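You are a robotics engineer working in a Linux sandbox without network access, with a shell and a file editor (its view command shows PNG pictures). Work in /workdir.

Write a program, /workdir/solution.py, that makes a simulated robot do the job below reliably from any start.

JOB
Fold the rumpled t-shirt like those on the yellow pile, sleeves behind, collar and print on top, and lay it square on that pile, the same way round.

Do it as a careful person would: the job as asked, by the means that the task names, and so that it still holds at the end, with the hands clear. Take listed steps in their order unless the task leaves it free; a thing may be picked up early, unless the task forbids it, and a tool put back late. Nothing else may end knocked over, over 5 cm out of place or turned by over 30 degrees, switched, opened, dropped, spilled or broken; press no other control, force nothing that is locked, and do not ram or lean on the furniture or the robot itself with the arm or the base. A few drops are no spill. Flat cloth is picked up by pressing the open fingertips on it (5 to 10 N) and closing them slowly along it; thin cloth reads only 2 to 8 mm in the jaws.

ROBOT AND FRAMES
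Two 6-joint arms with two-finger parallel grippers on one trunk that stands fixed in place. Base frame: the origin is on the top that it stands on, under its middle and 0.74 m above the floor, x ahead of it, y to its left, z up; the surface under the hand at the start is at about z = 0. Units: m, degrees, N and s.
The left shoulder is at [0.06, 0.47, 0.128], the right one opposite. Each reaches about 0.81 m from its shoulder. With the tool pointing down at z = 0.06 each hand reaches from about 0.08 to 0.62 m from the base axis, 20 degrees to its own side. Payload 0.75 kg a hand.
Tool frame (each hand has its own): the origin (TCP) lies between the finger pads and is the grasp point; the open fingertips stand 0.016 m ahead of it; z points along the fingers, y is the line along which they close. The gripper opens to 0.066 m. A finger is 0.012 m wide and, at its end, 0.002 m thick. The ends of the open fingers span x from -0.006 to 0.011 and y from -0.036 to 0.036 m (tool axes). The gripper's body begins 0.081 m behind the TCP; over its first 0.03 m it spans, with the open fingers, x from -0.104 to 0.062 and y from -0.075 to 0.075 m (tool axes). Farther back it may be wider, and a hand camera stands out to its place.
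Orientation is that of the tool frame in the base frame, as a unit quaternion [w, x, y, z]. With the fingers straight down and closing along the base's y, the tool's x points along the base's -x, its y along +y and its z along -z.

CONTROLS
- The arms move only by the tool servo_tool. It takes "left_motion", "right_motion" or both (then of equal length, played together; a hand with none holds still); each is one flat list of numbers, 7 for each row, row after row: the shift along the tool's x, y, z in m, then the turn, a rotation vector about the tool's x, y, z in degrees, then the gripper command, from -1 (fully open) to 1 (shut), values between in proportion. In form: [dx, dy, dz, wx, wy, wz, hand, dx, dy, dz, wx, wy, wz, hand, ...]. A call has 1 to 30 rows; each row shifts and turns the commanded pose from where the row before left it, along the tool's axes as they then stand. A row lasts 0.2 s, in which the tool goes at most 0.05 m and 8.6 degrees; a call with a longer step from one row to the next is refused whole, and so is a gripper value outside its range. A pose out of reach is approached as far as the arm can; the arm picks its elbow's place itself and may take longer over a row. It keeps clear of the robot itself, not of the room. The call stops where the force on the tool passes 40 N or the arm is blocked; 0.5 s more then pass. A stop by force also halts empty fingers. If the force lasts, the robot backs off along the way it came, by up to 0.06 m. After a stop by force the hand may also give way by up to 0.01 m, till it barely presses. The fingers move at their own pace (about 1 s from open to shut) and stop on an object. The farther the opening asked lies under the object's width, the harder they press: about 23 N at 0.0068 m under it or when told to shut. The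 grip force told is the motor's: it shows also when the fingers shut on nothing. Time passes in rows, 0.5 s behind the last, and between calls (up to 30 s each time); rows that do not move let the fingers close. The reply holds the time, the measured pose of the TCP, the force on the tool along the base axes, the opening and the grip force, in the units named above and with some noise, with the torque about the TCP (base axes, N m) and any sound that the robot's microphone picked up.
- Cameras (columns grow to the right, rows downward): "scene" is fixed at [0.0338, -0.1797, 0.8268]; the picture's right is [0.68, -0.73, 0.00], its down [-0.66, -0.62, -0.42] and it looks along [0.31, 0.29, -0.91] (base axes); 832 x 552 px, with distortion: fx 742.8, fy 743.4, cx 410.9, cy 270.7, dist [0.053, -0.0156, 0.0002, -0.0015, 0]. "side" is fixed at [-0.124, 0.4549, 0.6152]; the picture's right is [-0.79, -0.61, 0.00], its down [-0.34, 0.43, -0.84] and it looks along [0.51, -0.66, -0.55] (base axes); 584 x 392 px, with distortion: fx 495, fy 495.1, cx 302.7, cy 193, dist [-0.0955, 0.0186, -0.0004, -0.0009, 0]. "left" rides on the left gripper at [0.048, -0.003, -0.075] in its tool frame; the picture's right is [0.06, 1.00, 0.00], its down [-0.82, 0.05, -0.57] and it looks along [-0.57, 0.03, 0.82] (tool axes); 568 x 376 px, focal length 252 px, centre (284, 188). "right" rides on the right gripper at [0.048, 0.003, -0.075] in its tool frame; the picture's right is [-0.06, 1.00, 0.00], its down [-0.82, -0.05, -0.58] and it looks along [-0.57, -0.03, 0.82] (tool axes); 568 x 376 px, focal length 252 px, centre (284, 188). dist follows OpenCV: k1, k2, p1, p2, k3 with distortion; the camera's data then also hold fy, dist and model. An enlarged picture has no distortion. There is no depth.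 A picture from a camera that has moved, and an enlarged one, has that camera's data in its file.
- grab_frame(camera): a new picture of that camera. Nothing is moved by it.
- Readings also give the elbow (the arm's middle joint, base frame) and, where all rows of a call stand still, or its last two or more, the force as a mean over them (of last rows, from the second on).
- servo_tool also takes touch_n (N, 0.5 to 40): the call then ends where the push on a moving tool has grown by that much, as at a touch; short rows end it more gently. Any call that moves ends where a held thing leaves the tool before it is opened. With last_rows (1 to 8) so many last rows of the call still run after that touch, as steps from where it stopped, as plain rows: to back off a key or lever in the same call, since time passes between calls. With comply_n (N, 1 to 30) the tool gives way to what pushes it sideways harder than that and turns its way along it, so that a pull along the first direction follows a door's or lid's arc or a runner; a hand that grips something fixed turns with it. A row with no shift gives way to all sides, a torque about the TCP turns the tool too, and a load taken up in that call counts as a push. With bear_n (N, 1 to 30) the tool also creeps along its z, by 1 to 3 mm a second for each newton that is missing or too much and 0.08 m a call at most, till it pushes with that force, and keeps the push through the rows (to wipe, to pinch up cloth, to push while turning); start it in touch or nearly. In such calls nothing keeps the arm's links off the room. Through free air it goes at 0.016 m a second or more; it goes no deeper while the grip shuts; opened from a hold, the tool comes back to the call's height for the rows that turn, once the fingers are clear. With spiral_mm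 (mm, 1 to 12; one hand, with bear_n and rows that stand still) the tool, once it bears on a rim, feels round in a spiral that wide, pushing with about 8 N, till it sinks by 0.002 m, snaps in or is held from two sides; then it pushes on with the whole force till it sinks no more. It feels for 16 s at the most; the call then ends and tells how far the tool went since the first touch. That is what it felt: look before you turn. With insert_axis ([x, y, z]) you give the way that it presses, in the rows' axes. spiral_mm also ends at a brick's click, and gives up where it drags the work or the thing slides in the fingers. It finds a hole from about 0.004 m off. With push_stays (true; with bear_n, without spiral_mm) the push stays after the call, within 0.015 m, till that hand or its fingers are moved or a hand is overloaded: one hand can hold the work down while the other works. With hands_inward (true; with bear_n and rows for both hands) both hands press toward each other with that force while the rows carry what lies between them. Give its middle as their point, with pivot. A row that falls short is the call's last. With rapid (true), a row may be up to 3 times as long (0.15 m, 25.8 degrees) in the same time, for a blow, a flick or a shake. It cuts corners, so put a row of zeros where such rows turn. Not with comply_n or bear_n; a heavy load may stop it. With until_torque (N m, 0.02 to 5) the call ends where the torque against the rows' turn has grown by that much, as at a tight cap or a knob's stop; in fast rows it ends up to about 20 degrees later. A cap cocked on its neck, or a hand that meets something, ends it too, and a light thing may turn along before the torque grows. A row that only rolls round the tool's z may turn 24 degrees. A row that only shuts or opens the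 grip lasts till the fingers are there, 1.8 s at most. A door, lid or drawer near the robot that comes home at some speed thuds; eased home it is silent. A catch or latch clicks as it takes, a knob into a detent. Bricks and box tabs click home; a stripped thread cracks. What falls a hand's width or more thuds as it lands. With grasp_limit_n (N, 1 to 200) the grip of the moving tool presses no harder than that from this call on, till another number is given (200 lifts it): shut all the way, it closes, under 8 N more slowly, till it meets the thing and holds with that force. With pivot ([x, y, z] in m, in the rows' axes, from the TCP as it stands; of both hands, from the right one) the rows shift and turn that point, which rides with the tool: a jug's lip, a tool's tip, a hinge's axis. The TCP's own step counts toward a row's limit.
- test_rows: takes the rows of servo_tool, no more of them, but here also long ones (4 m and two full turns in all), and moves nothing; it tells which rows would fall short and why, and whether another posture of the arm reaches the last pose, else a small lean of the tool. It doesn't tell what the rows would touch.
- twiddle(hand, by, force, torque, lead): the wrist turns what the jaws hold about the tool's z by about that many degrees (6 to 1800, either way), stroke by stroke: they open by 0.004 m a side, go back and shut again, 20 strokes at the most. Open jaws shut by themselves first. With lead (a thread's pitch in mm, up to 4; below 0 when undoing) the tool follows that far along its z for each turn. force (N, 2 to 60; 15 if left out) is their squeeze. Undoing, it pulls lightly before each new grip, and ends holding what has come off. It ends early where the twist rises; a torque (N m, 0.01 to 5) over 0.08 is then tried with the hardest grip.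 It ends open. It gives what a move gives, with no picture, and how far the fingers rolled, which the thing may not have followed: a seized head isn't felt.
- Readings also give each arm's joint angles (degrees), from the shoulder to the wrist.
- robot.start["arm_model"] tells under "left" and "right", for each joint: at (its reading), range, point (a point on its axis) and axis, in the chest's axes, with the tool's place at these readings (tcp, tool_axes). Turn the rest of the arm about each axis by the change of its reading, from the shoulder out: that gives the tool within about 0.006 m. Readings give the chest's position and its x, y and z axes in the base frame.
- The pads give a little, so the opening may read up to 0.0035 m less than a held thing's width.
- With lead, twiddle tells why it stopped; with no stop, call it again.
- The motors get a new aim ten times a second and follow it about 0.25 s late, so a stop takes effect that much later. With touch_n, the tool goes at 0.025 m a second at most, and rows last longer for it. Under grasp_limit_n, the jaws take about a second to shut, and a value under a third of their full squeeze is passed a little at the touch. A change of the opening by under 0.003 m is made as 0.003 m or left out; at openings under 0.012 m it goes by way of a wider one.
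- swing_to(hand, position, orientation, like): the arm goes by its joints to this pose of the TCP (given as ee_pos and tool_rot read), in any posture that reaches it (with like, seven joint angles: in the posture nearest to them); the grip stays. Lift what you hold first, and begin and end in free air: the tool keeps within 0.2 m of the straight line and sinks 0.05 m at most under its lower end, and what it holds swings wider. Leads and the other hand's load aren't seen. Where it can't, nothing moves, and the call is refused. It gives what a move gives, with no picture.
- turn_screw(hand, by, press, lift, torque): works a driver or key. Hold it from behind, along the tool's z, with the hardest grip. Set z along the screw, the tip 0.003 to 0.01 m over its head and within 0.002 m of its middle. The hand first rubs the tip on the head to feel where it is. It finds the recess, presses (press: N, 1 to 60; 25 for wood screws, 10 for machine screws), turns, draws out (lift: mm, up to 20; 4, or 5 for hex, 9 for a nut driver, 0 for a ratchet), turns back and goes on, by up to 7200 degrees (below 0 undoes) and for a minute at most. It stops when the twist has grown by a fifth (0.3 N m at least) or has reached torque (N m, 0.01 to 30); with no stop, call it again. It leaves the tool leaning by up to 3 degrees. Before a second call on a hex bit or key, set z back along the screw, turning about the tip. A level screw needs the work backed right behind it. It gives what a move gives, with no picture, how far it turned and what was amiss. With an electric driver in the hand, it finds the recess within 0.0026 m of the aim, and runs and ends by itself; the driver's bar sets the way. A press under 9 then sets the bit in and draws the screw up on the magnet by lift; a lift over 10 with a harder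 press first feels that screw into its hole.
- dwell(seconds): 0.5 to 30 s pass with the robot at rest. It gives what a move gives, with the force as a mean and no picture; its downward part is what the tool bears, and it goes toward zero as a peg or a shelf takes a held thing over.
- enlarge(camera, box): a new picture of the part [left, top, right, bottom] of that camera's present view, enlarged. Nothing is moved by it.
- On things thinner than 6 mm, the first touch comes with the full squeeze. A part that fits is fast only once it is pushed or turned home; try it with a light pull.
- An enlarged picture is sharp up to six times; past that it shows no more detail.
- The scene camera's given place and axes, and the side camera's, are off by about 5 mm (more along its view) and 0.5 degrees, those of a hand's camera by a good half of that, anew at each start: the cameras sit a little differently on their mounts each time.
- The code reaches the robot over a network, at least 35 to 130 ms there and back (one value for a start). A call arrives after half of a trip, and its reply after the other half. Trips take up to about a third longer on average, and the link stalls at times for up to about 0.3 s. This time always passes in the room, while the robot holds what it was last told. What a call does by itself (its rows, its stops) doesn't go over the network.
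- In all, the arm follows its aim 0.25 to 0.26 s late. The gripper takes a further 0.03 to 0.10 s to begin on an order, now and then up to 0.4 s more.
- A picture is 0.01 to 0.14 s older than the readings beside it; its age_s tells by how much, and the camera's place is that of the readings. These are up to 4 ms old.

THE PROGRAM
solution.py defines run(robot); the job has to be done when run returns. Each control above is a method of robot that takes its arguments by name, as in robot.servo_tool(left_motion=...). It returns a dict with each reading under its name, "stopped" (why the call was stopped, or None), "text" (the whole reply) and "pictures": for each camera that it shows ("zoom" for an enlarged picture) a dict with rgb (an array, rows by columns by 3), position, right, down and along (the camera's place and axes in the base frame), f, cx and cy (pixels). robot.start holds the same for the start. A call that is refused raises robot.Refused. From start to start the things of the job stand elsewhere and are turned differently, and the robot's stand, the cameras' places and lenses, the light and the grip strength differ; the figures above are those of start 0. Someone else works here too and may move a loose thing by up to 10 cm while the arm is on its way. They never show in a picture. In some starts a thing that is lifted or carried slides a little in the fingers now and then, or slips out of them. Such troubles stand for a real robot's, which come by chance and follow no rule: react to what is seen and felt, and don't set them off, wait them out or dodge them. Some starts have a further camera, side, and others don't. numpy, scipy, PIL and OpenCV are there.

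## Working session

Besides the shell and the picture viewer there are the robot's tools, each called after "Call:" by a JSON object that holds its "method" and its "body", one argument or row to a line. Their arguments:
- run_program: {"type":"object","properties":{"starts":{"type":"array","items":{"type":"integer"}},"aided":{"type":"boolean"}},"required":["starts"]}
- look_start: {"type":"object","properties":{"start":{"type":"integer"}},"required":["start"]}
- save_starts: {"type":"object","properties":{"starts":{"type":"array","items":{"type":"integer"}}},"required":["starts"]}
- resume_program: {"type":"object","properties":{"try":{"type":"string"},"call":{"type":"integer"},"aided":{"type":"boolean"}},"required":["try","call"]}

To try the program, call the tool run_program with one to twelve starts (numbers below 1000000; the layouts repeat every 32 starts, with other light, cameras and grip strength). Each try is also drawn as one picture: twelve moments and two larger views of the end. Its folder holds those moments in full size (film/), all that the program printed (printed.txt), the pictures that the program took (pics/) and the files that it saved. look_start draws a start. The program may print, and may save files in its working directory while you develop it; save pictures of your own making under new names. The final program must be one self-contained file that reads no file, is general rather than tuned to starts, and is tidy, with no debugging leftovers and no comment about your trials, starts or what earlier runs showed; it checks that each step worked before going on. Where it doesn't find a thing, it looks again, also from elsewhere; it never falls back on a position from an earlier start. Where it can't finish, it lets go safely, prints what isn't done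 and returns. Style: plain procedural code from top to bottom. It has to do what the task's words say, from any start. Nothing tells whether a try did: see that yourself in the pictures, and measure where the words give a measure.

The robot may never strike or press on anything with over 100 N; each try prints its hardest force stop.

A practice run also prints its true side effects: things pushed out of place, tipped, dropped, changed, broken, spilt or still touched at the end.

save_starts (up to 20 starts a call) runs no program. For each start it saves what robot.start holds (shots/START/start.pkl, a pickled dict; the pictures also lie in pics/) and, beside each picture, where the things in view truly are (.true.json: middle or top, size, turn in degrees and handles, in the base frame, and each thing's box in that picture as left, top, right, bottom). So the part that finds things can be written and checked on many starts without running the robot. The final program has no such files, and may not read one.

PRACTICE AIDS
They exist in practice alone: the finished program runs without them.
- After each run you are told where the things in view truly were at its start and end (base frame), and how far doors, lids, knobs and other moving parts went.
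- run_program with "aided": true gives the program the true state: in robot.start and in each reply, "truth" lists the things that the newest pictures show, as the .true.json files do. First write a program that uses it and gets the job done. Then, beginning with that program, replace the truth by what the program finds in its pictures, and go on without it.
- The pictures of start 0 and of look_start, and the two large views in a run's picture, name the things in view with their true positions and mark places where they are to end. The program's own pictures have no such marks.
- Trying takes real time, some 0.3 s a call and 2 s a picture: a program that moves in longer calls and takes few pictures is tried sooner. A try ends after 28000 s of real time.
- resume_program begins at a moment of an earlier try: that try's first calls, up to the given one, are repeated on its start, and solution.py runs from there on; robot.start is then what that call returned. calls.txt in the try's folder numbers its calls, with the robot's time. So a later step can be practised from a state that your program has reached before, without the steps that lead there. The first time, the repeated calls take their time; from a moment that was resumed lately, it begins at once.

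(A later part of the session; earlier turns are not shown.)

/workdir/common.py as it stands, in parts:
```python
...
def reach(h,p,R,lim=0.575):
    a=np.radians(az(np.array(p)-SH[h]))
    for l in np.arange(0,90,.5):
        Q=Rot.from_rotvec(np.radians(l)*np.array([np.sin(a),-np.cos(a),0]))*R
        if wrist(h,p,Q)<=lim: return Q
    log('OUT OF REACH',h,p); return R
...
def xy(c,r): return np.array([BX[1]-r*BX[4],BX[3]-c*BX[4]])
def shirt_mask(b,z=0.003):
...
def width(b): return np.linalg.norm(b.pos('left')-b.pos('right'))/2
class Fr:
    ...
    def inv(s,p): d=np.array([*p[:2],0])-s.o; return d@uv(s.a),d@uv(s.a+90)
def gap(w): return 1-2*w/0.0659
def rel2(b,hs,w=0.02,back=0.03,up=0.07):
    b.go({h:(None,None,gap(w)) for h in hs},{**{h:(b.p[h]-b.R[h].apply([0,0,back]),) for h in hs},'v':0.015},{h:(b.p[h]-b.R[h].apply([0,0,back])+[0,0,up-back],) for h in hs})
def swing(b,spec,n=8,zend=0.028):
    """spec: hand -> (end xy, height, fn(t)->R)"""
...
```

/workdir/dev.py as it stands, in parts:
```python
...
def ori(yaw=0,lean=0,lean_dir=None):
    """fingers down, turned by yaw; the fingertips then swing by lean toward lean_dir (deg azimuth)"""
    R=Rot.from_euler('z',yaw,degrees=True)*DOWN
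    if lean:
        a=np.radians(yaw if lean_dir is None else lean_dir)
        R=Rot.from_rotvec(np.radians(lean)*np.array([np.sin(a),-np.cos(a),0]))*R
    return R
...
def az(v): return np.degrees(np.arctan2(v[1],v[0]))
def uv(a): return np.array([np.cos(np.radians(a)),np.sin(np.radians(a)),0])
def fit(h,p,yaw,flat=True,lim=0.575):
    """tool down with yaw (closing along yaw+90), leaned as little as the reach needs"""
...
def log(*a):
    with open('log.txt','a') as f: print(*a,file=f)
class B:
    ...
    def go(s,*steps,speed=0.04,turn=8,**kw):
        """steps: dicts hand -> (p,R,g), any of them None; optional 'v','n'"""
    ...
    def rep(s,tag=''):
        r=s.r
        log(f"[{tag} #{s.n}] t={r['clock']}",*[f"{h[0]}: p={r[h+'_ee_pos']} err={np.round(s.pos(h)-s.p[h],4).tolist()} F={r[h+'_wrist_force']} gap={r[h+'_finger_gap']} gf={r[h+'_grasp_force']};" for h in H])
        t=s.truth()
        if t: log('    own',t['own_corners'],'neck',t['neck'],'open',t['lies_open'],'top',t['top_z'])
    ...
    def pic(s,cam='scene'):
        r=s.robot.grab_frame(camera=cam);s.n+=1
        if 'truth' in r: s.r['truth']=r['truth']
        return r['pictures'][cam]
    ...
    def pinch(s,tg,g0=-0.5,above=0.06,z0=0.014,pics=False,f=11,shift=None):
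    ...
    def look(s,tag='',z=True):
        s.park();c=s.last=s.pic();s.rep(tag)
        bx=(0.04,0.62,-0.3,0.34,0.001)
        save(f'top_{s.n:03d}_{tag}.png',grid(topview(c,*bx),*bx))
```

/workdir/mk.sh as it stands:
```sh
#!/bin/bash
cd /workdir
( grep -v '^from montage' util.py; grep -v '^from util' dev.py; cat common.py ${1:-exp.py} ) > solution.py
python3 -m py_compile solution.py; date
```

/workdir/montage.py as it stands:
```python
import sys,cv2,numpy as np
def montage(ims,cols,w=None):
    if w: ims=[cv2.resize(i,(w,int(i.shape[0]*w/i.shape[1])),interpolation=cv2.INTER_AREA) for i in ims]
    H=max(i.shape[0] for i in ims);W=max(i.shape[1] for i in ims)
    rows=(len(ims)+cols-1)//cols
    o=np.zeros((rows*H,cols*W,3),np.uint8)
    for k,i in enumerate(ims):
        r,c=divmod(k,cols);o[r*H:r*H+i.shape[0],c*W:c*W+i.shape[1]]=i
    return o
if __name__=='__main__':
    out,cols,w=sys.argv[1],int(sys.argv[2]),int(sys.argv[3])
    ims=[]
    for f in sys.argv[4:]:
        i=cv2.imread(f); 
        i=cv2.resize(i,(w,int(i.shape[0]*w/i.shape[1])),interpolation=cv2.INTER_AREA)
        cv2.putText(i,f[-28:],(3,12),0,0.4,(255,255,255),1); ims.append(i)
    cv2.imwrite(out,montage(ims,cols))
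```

View /workdir/v/a.png

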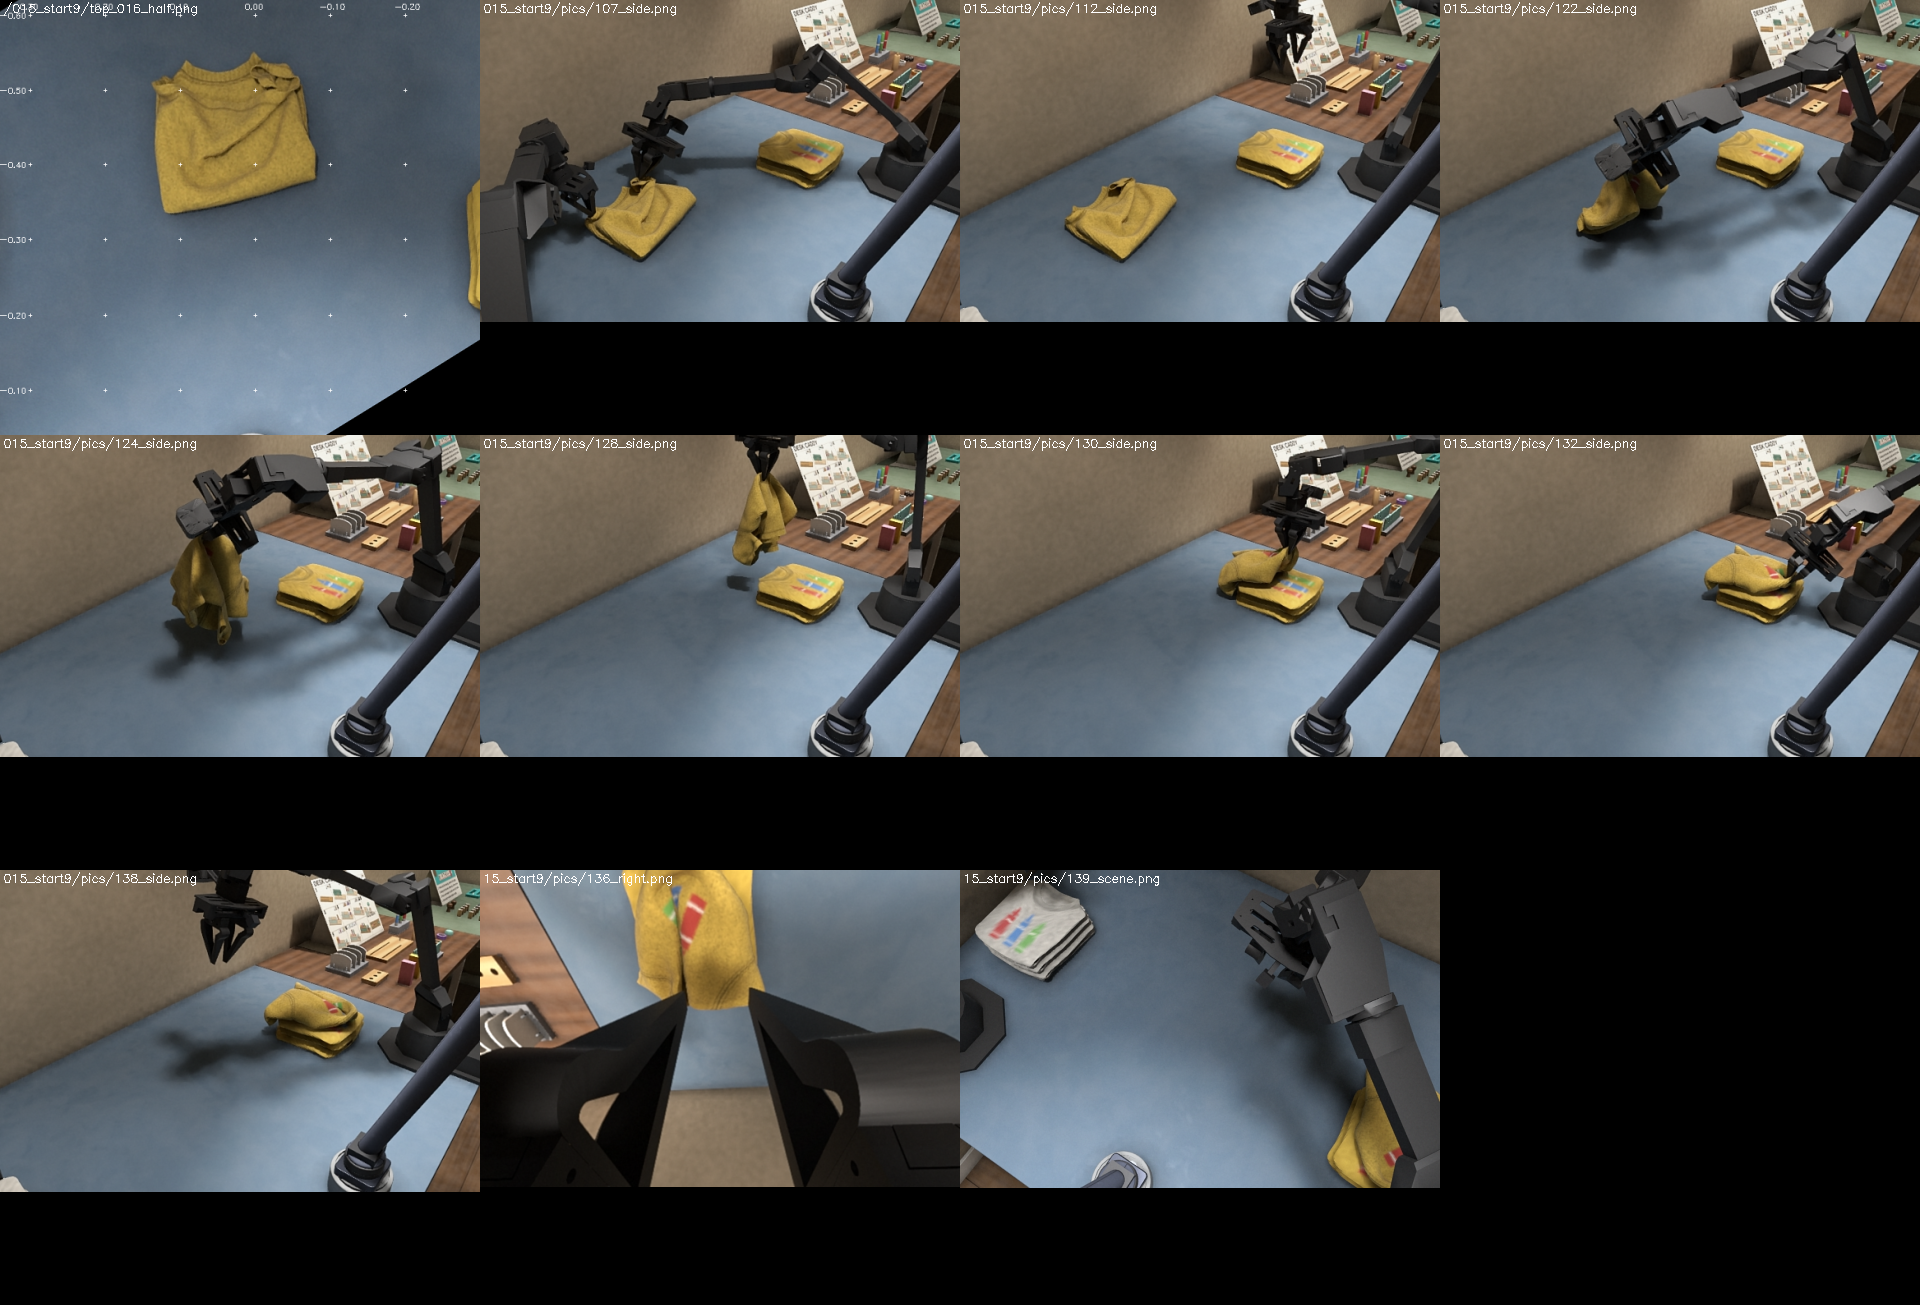

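```bash
cd /workdir; d=runs/016_start9; python3 montage.py v/a.png 3 480 $(ls $d/pics/*_left.png | grep -v /000_) $(ls $d/pics/*_right.png | grep -v /000_); python3 - <<'E'
import pickle,numpy as np
for k in range(0,32,3):
    s=pickle.load(open(f'shots/{k}/start.pkl','rb'))
    m=s['arm_model']['left'];P=np.array(m['point']);t=np.array(m['tcp'])
    print(k,P[1],np.array(s['arm_model']['right']['point'][1]),np.round([np.linalg.norm(P[3]-P[2]),np.linalg.norm(P[4]-P[3]),np.linalg.norm(P[5]-P[3]),np.linalg.norm(P[6]-P[5]),np.linalg.norm(t-P[5])],4),s['chest position'],m['at'])
E
```

```text
0 [0.06 0.47 0.  ] [ 0.06 -0.47  0.  ] [0.3059 0.2    0.3    0.1047 0.1997] [0.0, 0.0, 0.128] [50.69, 10.39, 0.0, 76.58, 0.01, 93.73, 50.61]
3 [0.06 0.47 0.  ] [ 0.06 -0.47  0.  ] [0.3059 0.2001 0.3001 0.1047 0.1997] [0.0, -0.0001, 0.1279] [49.14, 0.63, 0.0, 75.77, 0.1, 104.22, 49.08]
6 [0.06 0.47 0.  ] [ 0.06 -0.47  0.  ] [0.3058 0.2    0.3001 0.1047 0.1997] [-0.0, 0.0, 0.128] [50.4, 8.72, 0.0, 78.89, 0.11, 93.09, 50.32]
9 [0.06 0.47 0.  ] [ 0.06 -0.47  0.  ] [0.3059 0.2    0.3    0.1047 0.1997] [-0.0001, -0.0, 0.1279] [51.06, 12.88, 0.0, 73.24, 0.05, 94.64, 50.94]
12 [0.06 0.47 0.  ] [ 0.06 -0.47  0.  ] [0.3059 0.1999 0.3    0.1048 0.1997] [-0.0, -0.0001, 0.128] [50.45, 8.88, 0.0, 78.53, 0.06, 93.21, 50.35]
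15 [0.06 0.47 0.  ] [ 0.06 -0.47  0.  ] [0.3059 0.1999 0.2999 0.1047 0.1997] [-0.0, -0.0, 0.1279] [37.24, -5.7, 0.0, 81.23, -0.02, 105.03, 37.12]
18 [0.06 0.47 0.  ] [ 0.06 -0.47  0.  ] [0.3059 0.2    0.3    0.1047 0.1997] [0.0001, -0.0, 0.1279] [18.31, 1.75, 0.0, 87.82, -0.05, 91.15, 18.23]
21 [0.06 0.47 0.  ] [ 0.06 -0.47  0.  ] [0.3059 0.1999 0.2999 0.1047 0.1997] [0.0, 0.0002, 0.1279] [50.04, 6.57, 0.0, 77.13, 0.05, 97.03, 49.93]
24 [0.06 0.47 0.  ] [ 0.06 -0.47  0.  ] [0.3059 0.1999 0.3    0.1048 0.1998] [-0.0, 0.0, 0.1278] [48.93, -2.34, 0.0, 75.09, 0.06, 107.75, 48.82]
27 [0.06 0.47 0.  ] [ 0.06 -0.47  0.  ] [0.3059 0.2    0.3    0.1047 0.1997] [0.0002, 0.0001, 0.128] [35.65, -13.65, 0.0, 79.4, 0.06, 114.55, 35.53]
30 [0.06 0.47 0.  ] [ 0.06 -0.47  0.  ] [0.3058 0.2    0.3    0.1047 0.1997] [-0.0002, 0.0001, 0.1279] [36.71, -6.06, 0.0, 75.04, -0.05, 111.65, 36.67]
```

View /workdir/v/a.png

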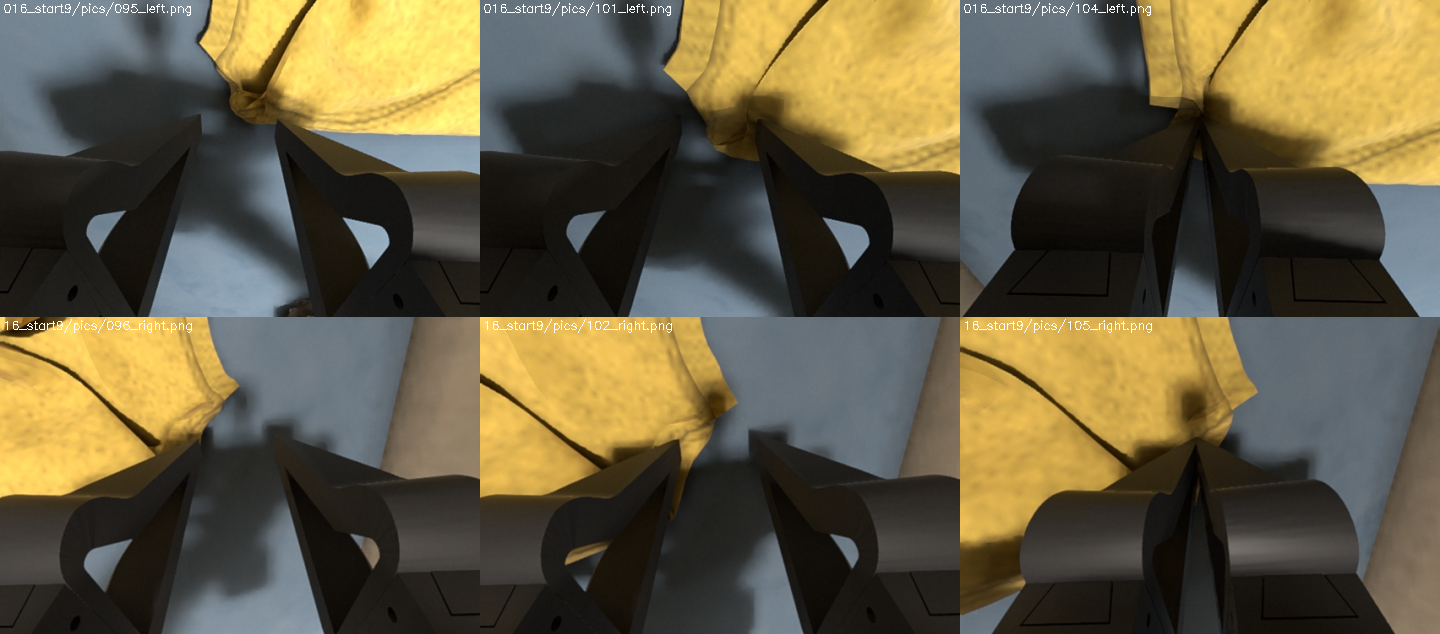

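```bash
cd /workdir; cat >> common.py <<'E'
def check(b,steps):
    m={};hs=list(steps[0])
    for h in hs:
        p,R=b.p[h],b.R[h];rows=[]
        for st in steps:
            q,Q=st[h][:2];Q=reach(h,q,Q)
            rows+=list(R.inv().apply(q-p))+list(np.degrees((R.inv()*Q).as_rotvec()))+[.9];p,R=np.array(q),Q
        m[h+'_motion']=[float(v) for v in rows]
    r=b.robot.test_rows(**m);b.n+=1
    log('TEST',{k:v for k,v in r.items() if k not in('text','truth','pictures')},r['text'][:900]);return r
E
cat > exp.py <<'E'
def run(robot):
    b=B(robot); b.rep()
    S=Fr((.184,.004),7)
    G={'left':(.338,.084),'right':(.333,-.076)};HS=(('left',1),('right',-1))
    for y0,y1 in((-45,45),(-45,0),(0,0),(90,90),(-90,-90),(45,45)):
        log('yaws',y0,y1)
        check(b,[{h:(S(u,G[h][1],z),ori(S.a+y*sg)) for h,sg in HS} for u,z,y in((.34,.1,y0),(.34,.02,y0),(.25,.12,y0*.75+y1*.25),(.17,.13,(y0+y1)/2),(.08,.12,y0*.25+y1*.75),(0,.03,y1))])
    tg={h:(S(*G[h]),fit(h,S(*G[h],.04),S.a-45*sg)) for h,sg in HS}
    b.pinch(tg,g0=gap(.032),above=.05,f=10,z0=.016,pics=True)
    swing(b,{h:(S(0,G[h][1]),.11,(lambda t,sg=sg:ori(S.a+sg*(-45+90*t)))) for h,sg in HS},n=14,zend=.035)
    b.rep('half');b.pic('side');rel2(b,H);b.look('half');b.pic('side')
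E
./mk.sh; cat > show.sh <<'E'
#!/bin/bash
# show.sh cols width pattern : log + montage of the last run
cd /workdir; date; d=$(ls -d runs/* | tail -1); echo $d; cut -c1-${4:-260} $d/log.txt | grep -v -e '^\[low' -e '^clock'; tail -1 $d/calls.txt; rm -f v/a.png
python3 montage.py v/a.png ${1:-4} ${2:-440} $(ls $d/top_*.png 2>/dev/null) $(ls $d/pics/*.png | grep -v /000_ | grep -E "_(${3:-side})\.png")
E
chmod +x show.sh
```

```text
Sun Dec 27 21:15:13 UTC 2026
```

Call:
{"method": "resume_program", "body": {
  "try": "013_start9",
  "call": 71,
  "aided": true
}}

```text
start 9: the program ran to its end; ended at 124 s after 23 calls; force stops 0; side effects: none; picture: runs/017_start9/film.png
truly, at the start (base frame, m): yellow t-shirt middle [0.292, 0.055, 0.023], its own corners (two of the hem, then the upper outer ends) [[0.383, 0.062, 0.002], [0.322, 0.13, 0.015], [0.25, 0.151, 0.011], [0.312, -0.05, 0.001]], the middle of its top edge [0.191, 0.104, 0.015], 24% lying open; folded yellow t-shirt middle [0.303, -0.365, 0.051], turned -90.0 degrees; folded yellow t-shirt middle [0.303, -0.371, 0.03], turned -89.0 degrees; folded white t-shirt middle [0.323, 0.457, 0.071], turned -91.0 degrees; folded yellow t-shirt middle [0.308, -0.366, 0.01], turned -91.0 degrees; folded white t-shirt middle [0.324, 0.454, 0.05], turned -90.0 degrees; folded white t-shirt middle [0.322, 0.449, 0.03], turned -89.0 degrees; folded white t-shirt middle [0.328, 0.455, 0.01], turned -91.0 degrees
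truly, at the end (base frame, m): yellow t-shirt middle [0.246, 0.009, 0.013], its own corners (two of the hem, then the upper outer ends) [[0.195, -0.069, 0.009], [0.174, 0.085, 0.01], [0.199, -0.011, 0.008], [0.257, -0.005, 0.005]], the middle of its top edge [0.223, 0.012, 0.027], 29% lying open; folded white t-shirt middle [0.323, 0.457, 0.071], turned -91.0 degrees; folded white t-shirt middle [0.324, 0.454, 0.05], turned -90.0 degrees; folded yellow t-shirt middle [0.303, -0.365, 0.051], turned -90.0 degrees; folded white t-shirt middle [0.322, 0.449, 0.03], turned -89.0 degrees; folded yellow t-shirt middle [0.303, -0.371, 0.03], turned -89.0 degrees; folded white t-shirt middle [0.328, 0.455, 0.01], turned -91.0 degrees; folded yellow t-shirt middle [0.308, -0.366, 0.01], turned -91.0 degrees; caddy cross wall middle [0.455, -0.763, 0.037], turned 0.0 degrees; marker plate middle [0.335, -0.79, 0.008], turned -90.0 degrees
```

```bash
cd /workdir; ./show.sh 3 480 'side|left|right' 700
```

```text
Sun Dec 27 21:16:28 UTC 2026
runs/017_start9
[ #0] t=106.0 l: p=[0.3268, 0.422, 0.2611] err=[0.0, 0.0, 0.0] F=[1.3, -1.0, 0.4] gap=0.066 gf=0.0; r: p=[0.3279, -0.4203, 0.2581] err=[0.0, 0.0, 0.0] F=[0.5, 1.4, -7.5] gap=0.066 gf=0.0;
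    own [[0.191, -0.066, 0.017], [0.176, 0.071, 0.013], [0.462, 0.036, 0.026], [0.435, 0.021, 0.015]] neck [0.543, 0.052, 0.002] open 0.62 top 0.033
yaws -45 45
TEST {'stopped': None, 'every row is in reach': ''} every row is in reach
yaws -45 0
TEST {'stopped': None, 'every row is in reach': ''} every row is in reach
yaws 0 0
TEST {'stopped': None, 'every row is in reach': ''} every row is in reach
yaws 90 90
TEST {'stopped': None, 'every row is in reach': ''} every row is in reach
yaws -90 -90
TEST {'stopped': None, 'every row is in reach': ''} every row is in reach
yaws 45 45
TEST {'stopped': None, 'every row is in reach': ''} every row is in reach
    own [[0.191, -0.066, 0.017], [0.176, 0.071, 0.013], [0.461, 0.036, 0.026], [0.435, 0.021, 0.015]] neck [0.543, 0.052, 0.002] open 0.62 top 0.034
[pressed #12] t=112.6 l: p=[0.5134, 0.1274, 0.0205] err=[0.0052, 0.0007, 0.0117] F=[6.5, -3.6, 11.7] gap=0.0318 gf=0.1; r: p=[0.5292, -0.028, 0.0251] err=[0.0063, 0.0002, 0.0231] F=[4.6, 3.3, 9.8] gap=0.0321 gf=0.0;
    own [[0.191, -0.067, 0.017], [0.176, 0.071, 0.013], [0.462, 0.035, 0.026], [0.435, 0.021, 0.015]] neck [0.545, 0.053, 0.002] open 0.62 top 0.034
[shut #15] t=114.2 l: p=[0.5105, 0.1239, 0.0203] err=[0.0023, -0.0028, 0.0115] F=[-3.4, 0.4, 8.6] gap=0.0039 gf=26.1; r: p=[0.5255, -0.0234, 0.0242] err=[0.0026, 0.0048, 0.0222] F=[-1.7, 0.1, 8.4] gap=0.0021 gf=25.7;
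    own [[0.195, -0.063, 0.016], [0.181, 0.074, 0.013], [0.467, 0.039, 0.026], [0.442, 0.022, 0.015]] neck [0.548, 0.055, 0.002] open 0.62 top 0.034
[half #18] t=118.5 l: p=[0.1786, 0.0853, 0.0406] err=[0.0048, -0.0021, 0.0056] F=[1.6, -5.2, 5.7] gap=0.0039 gf=26.3; r: p=[0.1973, -0.07, 0.0443] err=[0.004, 0.0014, 0.0093] F=[0.2, 4.5, 5.5] gap=0.0021 gf=26.1;
    own [[0.194, -0.069, 0.006], [0.174, 0.084, 0.006], [0.199, -0.011, 0.006], [0.257, -0.005, 0.005]] neck [0.215, 0.008, 0.036] open 0.29 top 0.046
[half #22] t=123.2 l: p=[0.3268, 0.4184, 0.2612] err=[-0.0032, -0.0016, 0.0012] F=[-9.3, 1.6, -7.7] gap=0.066 gf=0.0; r: p=[0.3273, -0.4198, 0.263] err=[-0.0027, 0.0002, 0.003] F=[-5.6, -0.8, -7.4] gap=0.066 gf=0.0;
    own [[0.195, -0.069, 0.009], [0.174, 0.085, 0.01], [0.199, -0.011, 0.008], [0.257, -0.005, 0.005]] neck [0.223, 0.012, 0.027] open 0.29 top 0.05
94 123.5 s grab_frame
```

View /workdir/v/a.png

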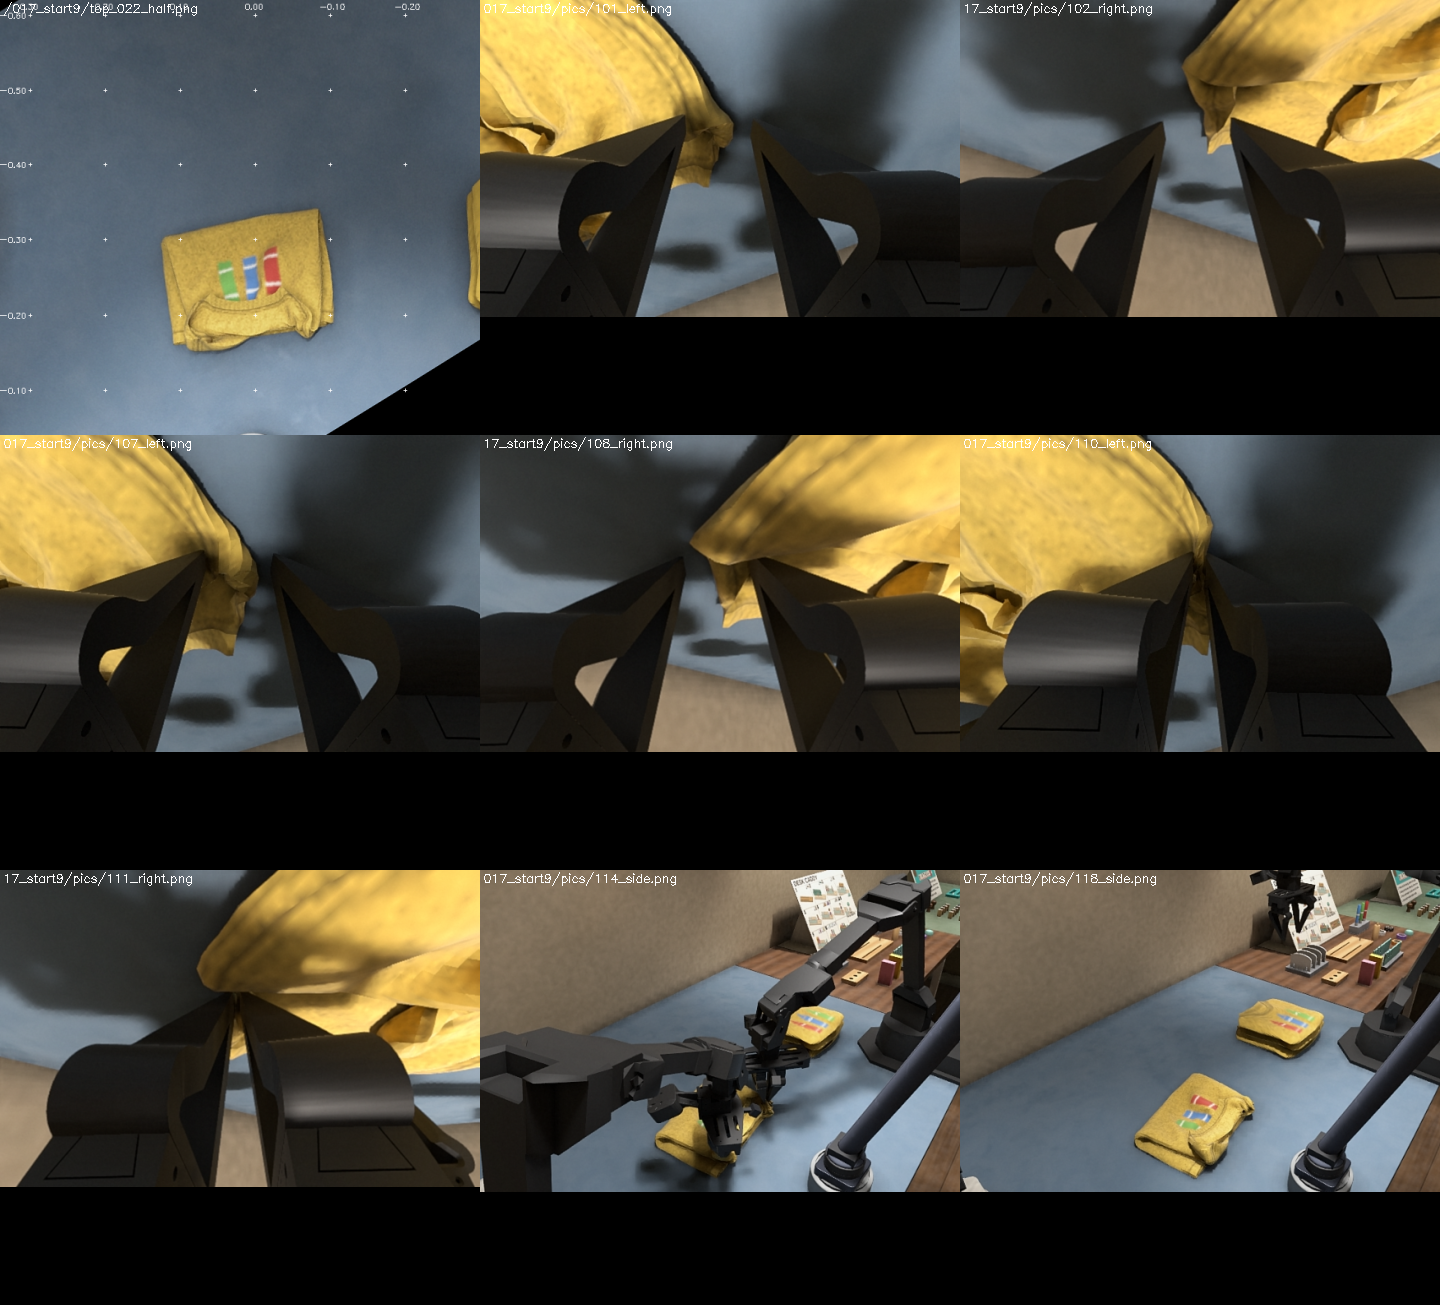

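```bash
cd /workdir; cat >> common.py <<'E'
HS=(('left',1),('right',-1))
def corner(b,d,z=.012,off=(.009,.004)):
    m=shirt_mask(b,z);r,c=np.nonzero(m);P=xy(c,r).T
    s=P@uv(d)[:2];k=s>s.max()-.004
    return np.array([*(P[k].mean(0)+off),0])
E
cat > exp.py <<'E'
def run(robot):
    b=B(robot); b.rep()
    S=Fr((.184,.004),7)
    G={'left':(-.003,.083),'right':(-.003,-.083)}
    tg={h:(S(*G[h]),fit(h,S(*G[h],.04),S.a-90*sg)) for h,sg in HS}
    b.pinch(tg,g0=gap(.032),above=.05,f=10,z0=.016,pics=True)
    swing(b,{h:(S(.325,G[h][1]),.12,(lambda t,sg=sg:ori(S.a-90*sg,20*t,S.a+180))) for h,sg in HS},n=14,zend=.04)
    b.rep('half');rel2(b,H);b.look('half');b.pic('side')
    C={h:corner(b,S.a+135*sg) for h,sg in HS};log(C)
    a=az(C['left']-C['right'])-90;F=Fr((C['left']+C['right'])/2,a);w=np.linalg.norm(C['left']-C['right'])/2-.012
    tg={h:(F(.004,sg*w),ori(a+90*sg,35,a-90*sg)) for h,sg in HS}
    b.pinch(tg,g0=gap(.04),above=.05,f=10,z0=.018,pics=True)
    w=width(b)
    def at(u,z): return {h:(F(u,sg*w,z),ori(a+90*sg,40,a-90*sg)) for h,sg in HS}
    b.go(at(.01,.08),at(.04,.16),speed=.02);b.pic('side');b.go(at(.05,.24),at(-.05,.25),speed=.02);b.rep('hang');b.pic('side');b.pic()
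    b.go(at(-.1,.25),at(-.09,.21),at(-.02,.17),at(.07,.10),at(.13,.04),speed=.02);b.rep('laid');b.pic('side')
    rel2(b,H,w=.03);b.look('flipped');b.pic('side')
E
./mk.sh
```

```text
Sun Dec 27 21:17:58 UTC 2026
```

Call:
{"method": "resume_program", "body": {
  "try": "013_start9",
  "call": 71,
  "aided": true
}}

```text
start 9: the program crashed; ended at 109 s after 1 calls; force stops 1, the hardest at 41 N; side effects: none; picture: runs/018_start9/film.png
truly, at the start (base frame, m): yellow t-shirt middle [0.292, 0.055, 0.023], its own corners (two of the hem, then the upper outer ends) [[0.383, 0.062, 0.002], [0.322, 0.13, 0.015], [0.25, 0.151, 0.011], [0.312, -0.05, 0.001]], the middle of its top edge [0.191, 0.104, 0.015], 24% lying open; folded yellow t-shirt middle [0.303, -0.365, 0.051], turned -90.0 degrees; folded yellow t-shirt middle [0.303, -0.371, 0.03], turned -89.0 degrees; folded white t-shirt middle [0.323, 0.457, 0.071], turned -91.0 degrees; folded yellow t-shirt middle [0.308, -0.366, 0.01], turned -91.0 degrees; folded white t-shirt middle [0.324, 0.454, 0.05], turned -90.0 degrees; folded white t-shirt middle [0.322, 0.449, 0.03], turned -89.0 degrees; folded white t-shirt middle [0.328, 0.455, 0.01], turned -91.0 degrees
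truly, at the end (base frame, m): yellow t-shirt middle [0.376, 0.025, 0.007], its own corners (two of the hem, then the upper outer ends) [[0.191, -0.066, 0.017], [0.176, 0.071, 0.013], [0.462, 0.036, 0.026], [0.435, 0.021, 0.015]], the middle of its top edge [0.543, 0.052, 0.002], 62% lying open; folded yellow t-shirt middle [0.303, -0.365, 0.051], turned -90.0 degrees; folded yellow t-shirt middle [0.308, -0.366, 0.01], turned -91.0 degrees; folded yellow t-shirt middle [0.303, -0.371, 0.03], turned -89.0 degrees; folded white t-shirt middle [0.322, 0.449, 0.03], turned -89.0 degrees; folded white t-shirt middle [0.324, 0.454, 0.05], turned -90.0 degrees; folded white t-shirt middle [0.323, 0.457, 0.071], turned -91.0 degrees; folded white t-shirt middle [0.328, 0.455, 0.01], turned -91.0 degrees
STOPPED stopped in row 13 (left hand): the force on the tool passed its limit at 41 N (the readings are from after the stop) (hand on the other arm); the commanded pose is now the measured one
Traceback (most recent call last):
  File "solution.py", line 249, in run
    b.pinch(tg,g0=gap(.032),above=.05,f=10,z0=.016,pics=True)
    ~~~~~~~^^^^^^^^^^^^^^^^^^^^^^^^^^^^^^^^^^^^^^^^^^^^^^^^^^
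  File "solution.py", line 141, in pinch
    s.go({h:([*p[:2],above],R,g0) for h,(p,R) in tg.items()},speed=0.048)
    ~~~~^^^^^^^^^^^^^^^^^^^^^^^^^^^^^^^^^^^^^^^^^^^^^^^^^^^^^^^^^^^^^^^^^
  File "solution.py", line 111, in go
    return s.play(out,**kw)
           ~~~~~~^^^^^^^^^^
  File "solution.py", line 81, in play
    raise RuntimeError('stopped')
RuntimeError: stopped
```

```bash
cd /workdir; ./show.sh 3 560 'side' 260
```

```text
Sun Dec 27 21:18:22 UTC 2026
runs/018_start9
[ #0] t=106.0 l: p=[0.3268, 0.422, 0.2611] err=[0.0, 0.0, 0.0] F=[1.3, -1.0, 0.4] gap=0.066 gf=0.0; r: p=[0.3279, -0.4203, 0.2581] err=[0.0, 0.0, 0.0] F=[0.5, 1.4, -7.5] gap=0.066 gf=0.0;
    own [[0.191, -0.066, 0.017], [0.176, 0.071, 0.013], [0.462, 0.036, 0.026], [0.435, 0.021, 0.015]] neck [0.543, 0.052, 0.002] open 0.62 top 0.033
STOPPED stopped in row 13 (left hand): the force on the tool passed its limit at 41 N (the readings are from after the stop) (hand on the other arm); the commanded pose is now the measured one
72 109.4 s servo_toolTraceback (most recent call last):
  File "/workdir/montage.py", line 17, in <module>
    cv2.imwrite(out,montage(ims,cols))
                    ~~~~~~~^^^^^^^^^^
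  File "/workdir/montage.py", line 4, in montage
    H=max(i.shape[0] for i in ims);W=max(i.shape[1] for i in ims)
ValueError: max() iterable argument is empty
```

View /workdir/v/a.png

```text
The path /workdir/v/a.png does not exist. Please provide a valid path.
```

```bash
cd /workdir; sed -i 's/fit(h,S(\*G\[h\],.04),S.a-90\*sg)/fit(h,S(*G[h],.04),S.a+85*sg)/; s/ori(S.a-90\*sg,20\*t,S.a+180)/ori(S.a+85*sg,20*t,S.a+180)/; s/a+90\*sg,35/a+85*sg,35/; s/a+90\*sg,40/a+85*sg,40/' exp.py; ./mk.sh
```

```text
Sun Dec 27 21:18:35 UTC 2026
```

Call:
{"method": "resume_program", "body": {
  "try": "013_start9",
  "call": 71,
  "aided": true
}}

```text
start 9: the program ran to its end; ended at 145 s after 36 calls; force stops 0; side effects: none; picture: runs/019_start9/film.png
truly, at the start (base frame, m): yellow t-shirt middle [0.292, 0.055, 0.023], its own corners (two of the hem, then the upper outer ends) [[0.383, 0.062, 0.002], [0.322, 0.13, 0.015], [0.25, 0.151, 0.011], [0.312, -0.05, 0.001]], the middle of its top edge [0.191, 0.104, 0.015], 24% lying open; folded yellow t-shirt middle [0.303, -0.365, 0.051], turned -90.0 degrees; folded yellow t-shirt middle [0.303, -0.371, 0.03], turned -89.0 degrees; folded white t-shirt middle [0.323, 0.457, 0.071], turned -91.0 degrees; folded yellow t-shirt middle [0.308, -0.366, 0.01], turned -91.0 degrees; folded white t-shirt middle [0.324, 0.454, 0.05], turned -90.0 degrees; folded white t-shirt middle [0.322, 0.449, 0.03], turned -89.0 degrees; folded white t-shirt middle [0.328, 0.455, 0.01], turned -91.0 degrees
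truly, at the end (base frame, m): yellow t-shirt middle [0.434, 0.041, 0.013], its own corners (two of the hem, then the upper outer ends) [[0.387, -0.084, 0.011], [0.365, 0.133, 0.003], [0.402, 0.035, 0.005], [0.423, 0.03, 0.013]], the middle of its top edge [0.326, 0.025, 0.002], 35% lying open; folded white t-shirt middle [0.323, 0.457, 0.071], turned -91.0 degrees; folded white t-shirt middle [0.324, 0.454, 0.05], turned -90.0 degrees; folded yellow t-shirt middle [0.303, -0.365, 0.051], turned -90.0 degrees; folded white t-shirt middle [0.322, 0.449, 0.03], turned -89.0 degrees; folded yellow t-shirt middle [0.303, -0.371, 0.03], turned -89.0 degrees; folded white t-shirt middle [0.328, 0.455, 0.01], turned -91.0 degrees; folded yellow t-shirt middle [0.308, -0.366, 0.01], turned -91.0 degrees; caddy cross wall middle [0.455, -0.763, 0.037], turned 0.0 degrees; marker plate middle [0.335, -0.79, 0.008], turned -90.0 degrees
```

```bash
cd /workdir; ./show.sh 3 560 'side' 260
```

```text
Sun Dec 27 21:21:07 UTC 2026
runs/019_start9
[ #0] t=106.0 l: p=[0.3268, 0.422, 0.2611] err=[0.0, 0.0, 0.0] F=[1.3, -1.0, 0.4] gap=0.066 gf=0.0; r: p=[0.3279, -0.4203, 0.2581] err=[0.0, 0.0, 0.0] F=[0.5, 1.4, -7.5] gap=0.066 gf=0.0;
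    own [[0.191, -0.066, 0.017], [0.176, 0.071, 0.013], [0.462, 0.036, 0.026], [0.435, 0.021, 0.015]] neck [0.543, 0.052, 0.002] open 0.62 top 0.033
    own [[0.194, -0.064, 0.016], [0.179, 0.069, 0.01], [0.462, 0.036, 0.026], [0.435, 0.021, 0.015]] neck [0.543, 0.052, 0.002] open 0.61 top 0.033
[pressed #5] t=111.1 l: p=[0.1741, 0.0819, 0.0194] err=[0.0054, 0.0004, 0.0034] F=[1.4, -0.6, 9.0] gap=0.0321 gf=0.1; r: p=[0.1946, -0.0733, 0.0197] err=[0.0053, 0.0004, 0.0116] F=[0.5, 2.3, 10.4] gap=0.0318 gf=0.1;
    own [[0.197, -0.063, 0.014], [0.179, 0.069, 0.01], [0.462, 0.036, 0.026], [0.435, 0.021, 0.015]] neck [0.543, 0.052, 0.002] open 0.61 top 0.033
[shut #8] t=112.6 l: p=[0.1741, 0.0819, 0.0194] err=[0.0054, 0.0004, 0.0034] F=[0.4, 3.9, 8.2] gap=0.0033 gf=25.9; r: p=[0.1975, -0.073, 0.0198] err=[0.0082, 0.0007, 0.0117] F=[2.3, 0.3, 10.5] gap=0.0033 gf=25.9;
    own [[0.2, -0.058, 0.015], [0.176, 0.071, 0.012], [0.453, 0.038, 0.026], [0.426, 0.023, 0.015]] neck [0.534, 0.057, 0.002] open 0.6 top 0.033
[half #11] t=116.5 l: p=[0.4969, 0.1287, 0.0437] err=[0.0004, 0.0027, 0.0037] F=[-19.8, 12.7, -0.3] gap=0.0033 gf=26.0; r: p=[0.5175, -0.0387, 0.0543] err=[0.0008, 0.0001, 0.0143] F=[-4.1, -2.5, 3.0] gap=0.003 gf=26.2;
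    own [[0.514, -0.021, 0.054], [0.496, 0.118, 0.036], [0.451, 0.039, 0.024], [0.43, 0.024, 0.013]] neck [0.531, 0.058, 0.002] open 0.3 top 0.054
[half #14] t=121.1 l: p=[0.3332, 0.4175, 0.2599] err=[0.0032, -0.0025, -0.0001] F=[10.6, -3.2, 5.4] gap=0.0657 gf=0.2; r: p=[0.3334, -0.4185, 0.2628] err=[0.0034, 0.0015, 0.0028] F=[10.9, 1.9, 5.5] gap=0.066 gf=0.0;
    own [[0.554, -0.014, 0.012], [0.517, 0.117, 0.015], [0.451, 0.038, 0.024], [0.429, 0.024, 0.012]] neck [0.531, 0.058, 0.002] open 0.31 top 0.043
{'left': array([0.34157143, 0.11585714, 0.        ]), 'right': array([ 0.38445455, -0.07290909,  0.        ])}
    own [[0.553, -0.017, 0.011], [0.516, 0.117, 0.015], [0.45, 0.038, 0.024], [0.429, 0.025, 0.012]] neck [0.531, 0.058, 0.002] open 0.31 top 0.043
[pressed #20] t=126.8 l: p=[0.3531, 0.1016, 0.0204] err=[0.005, 0.0011, 0.0096] F=[2.4, -1.2, 8.2] gap=0.0396 gf=0.0; r: p=[0.3918, -0.0564, 0.0277] err=[0.0062, 0.0006, 0.0171] F=[0.8, 0.0, 8.4] gap=0.0399 gf=0.2;
    own [[0.552, -0.018, 0.01], [0.515, 0.117, 0.014], [0.45, 0.038, 0.024], [0.429, 0.026, 0.011]] neck [0.531, 0.057, 0.002] open 0.3 top 0.043
[shut #23] t=128.5 l: p=[0.3534, 0.1002, 0.0208] err=[0.0053, -0.0003, 0.01] F=[-0.5, 1.3, 9.4] gap=0.0054 gf=26.2; r: p=[0.3915, -0.0555, 0.0279] err=[0.0059, 0.0015, 0.0173] F=[1.6, 0.6, 7.3] gap=0.0054 gf=25.7;
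    own [[0.542, -0.026, 0.006], [0.505, 0.117, 0.014], [0.443, 0.036, 0.024], [0.422, 0.024, 0.01]] neck [0.524, 0.057, 0.002] open 0.3 top 0.043
[hang #28] t=134.1 l: p=[0.2984, 0.0878, 0.2414] err=[0.0019, -0.0008, -0.0086] F=[8.0, -10.1, 4.8] gap=0.0051 gf=26.3; r: p=[0.3346, -0.0669, 0.2453] err=[0.0026, 0.0009, -0.0047] F=[13.1, 10.9, 4.2] gap=0.0048 gf=25.7;
    own [[0.347, -0.087, 0.058], [0.328, 0.11, 0.078], [0.311, 0.01, 0.119], [0.304, 0.0, 0.141]] neck [0.292, 0.009, 0.047] open 0.1 top 0.243
[laid #31] t=139.5 l: p=[0.4716, 0.131, 0.0441] err=[-0.0004, 0.0025, 0.0041] F=[-11.9, 5.2, 2.4] gap=0.0051 gf=25.9; r: p=[0.5089, -0.0285, 0.0515] err=[0.0013, -0.0005, 0.0115] F=[-21.7, -13.9, 0.4] gap=0.0048 gf=26.2;
    own [[0.387, -0.084, 0.011], [0.365, 0.133, 0.004], [0.401, 0.035, 0.005], [0.423, 0.03, 0.013]] neck [0.327, 0.024, 0.002] open 0.32 top 0.047
[flipped #35] t=144.7 l: p=[0.3335, 0.4179, 0.2604] err=[0.0035, -0.0021, 0.0004] F=[10.3, -3.0, 4.5] gap=0.066 gf=0.0; r: p=[0.333, -0.4188, 0.2631] err=[0.003, 0.0012, 0.0031] F=[11.7, 3.0, 5.0] gap=0.0657 gf=0.1;
    own [[0.387, -0.084, 0.011], [0.365, 0.133, 0.003], [0.402, 0.035, 0.005], [0.423, 0.03, 0.013]] neck [0.326, 0.025, 0.002] open 0.35 top 0.039
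107 145.0 s grab_frame
```

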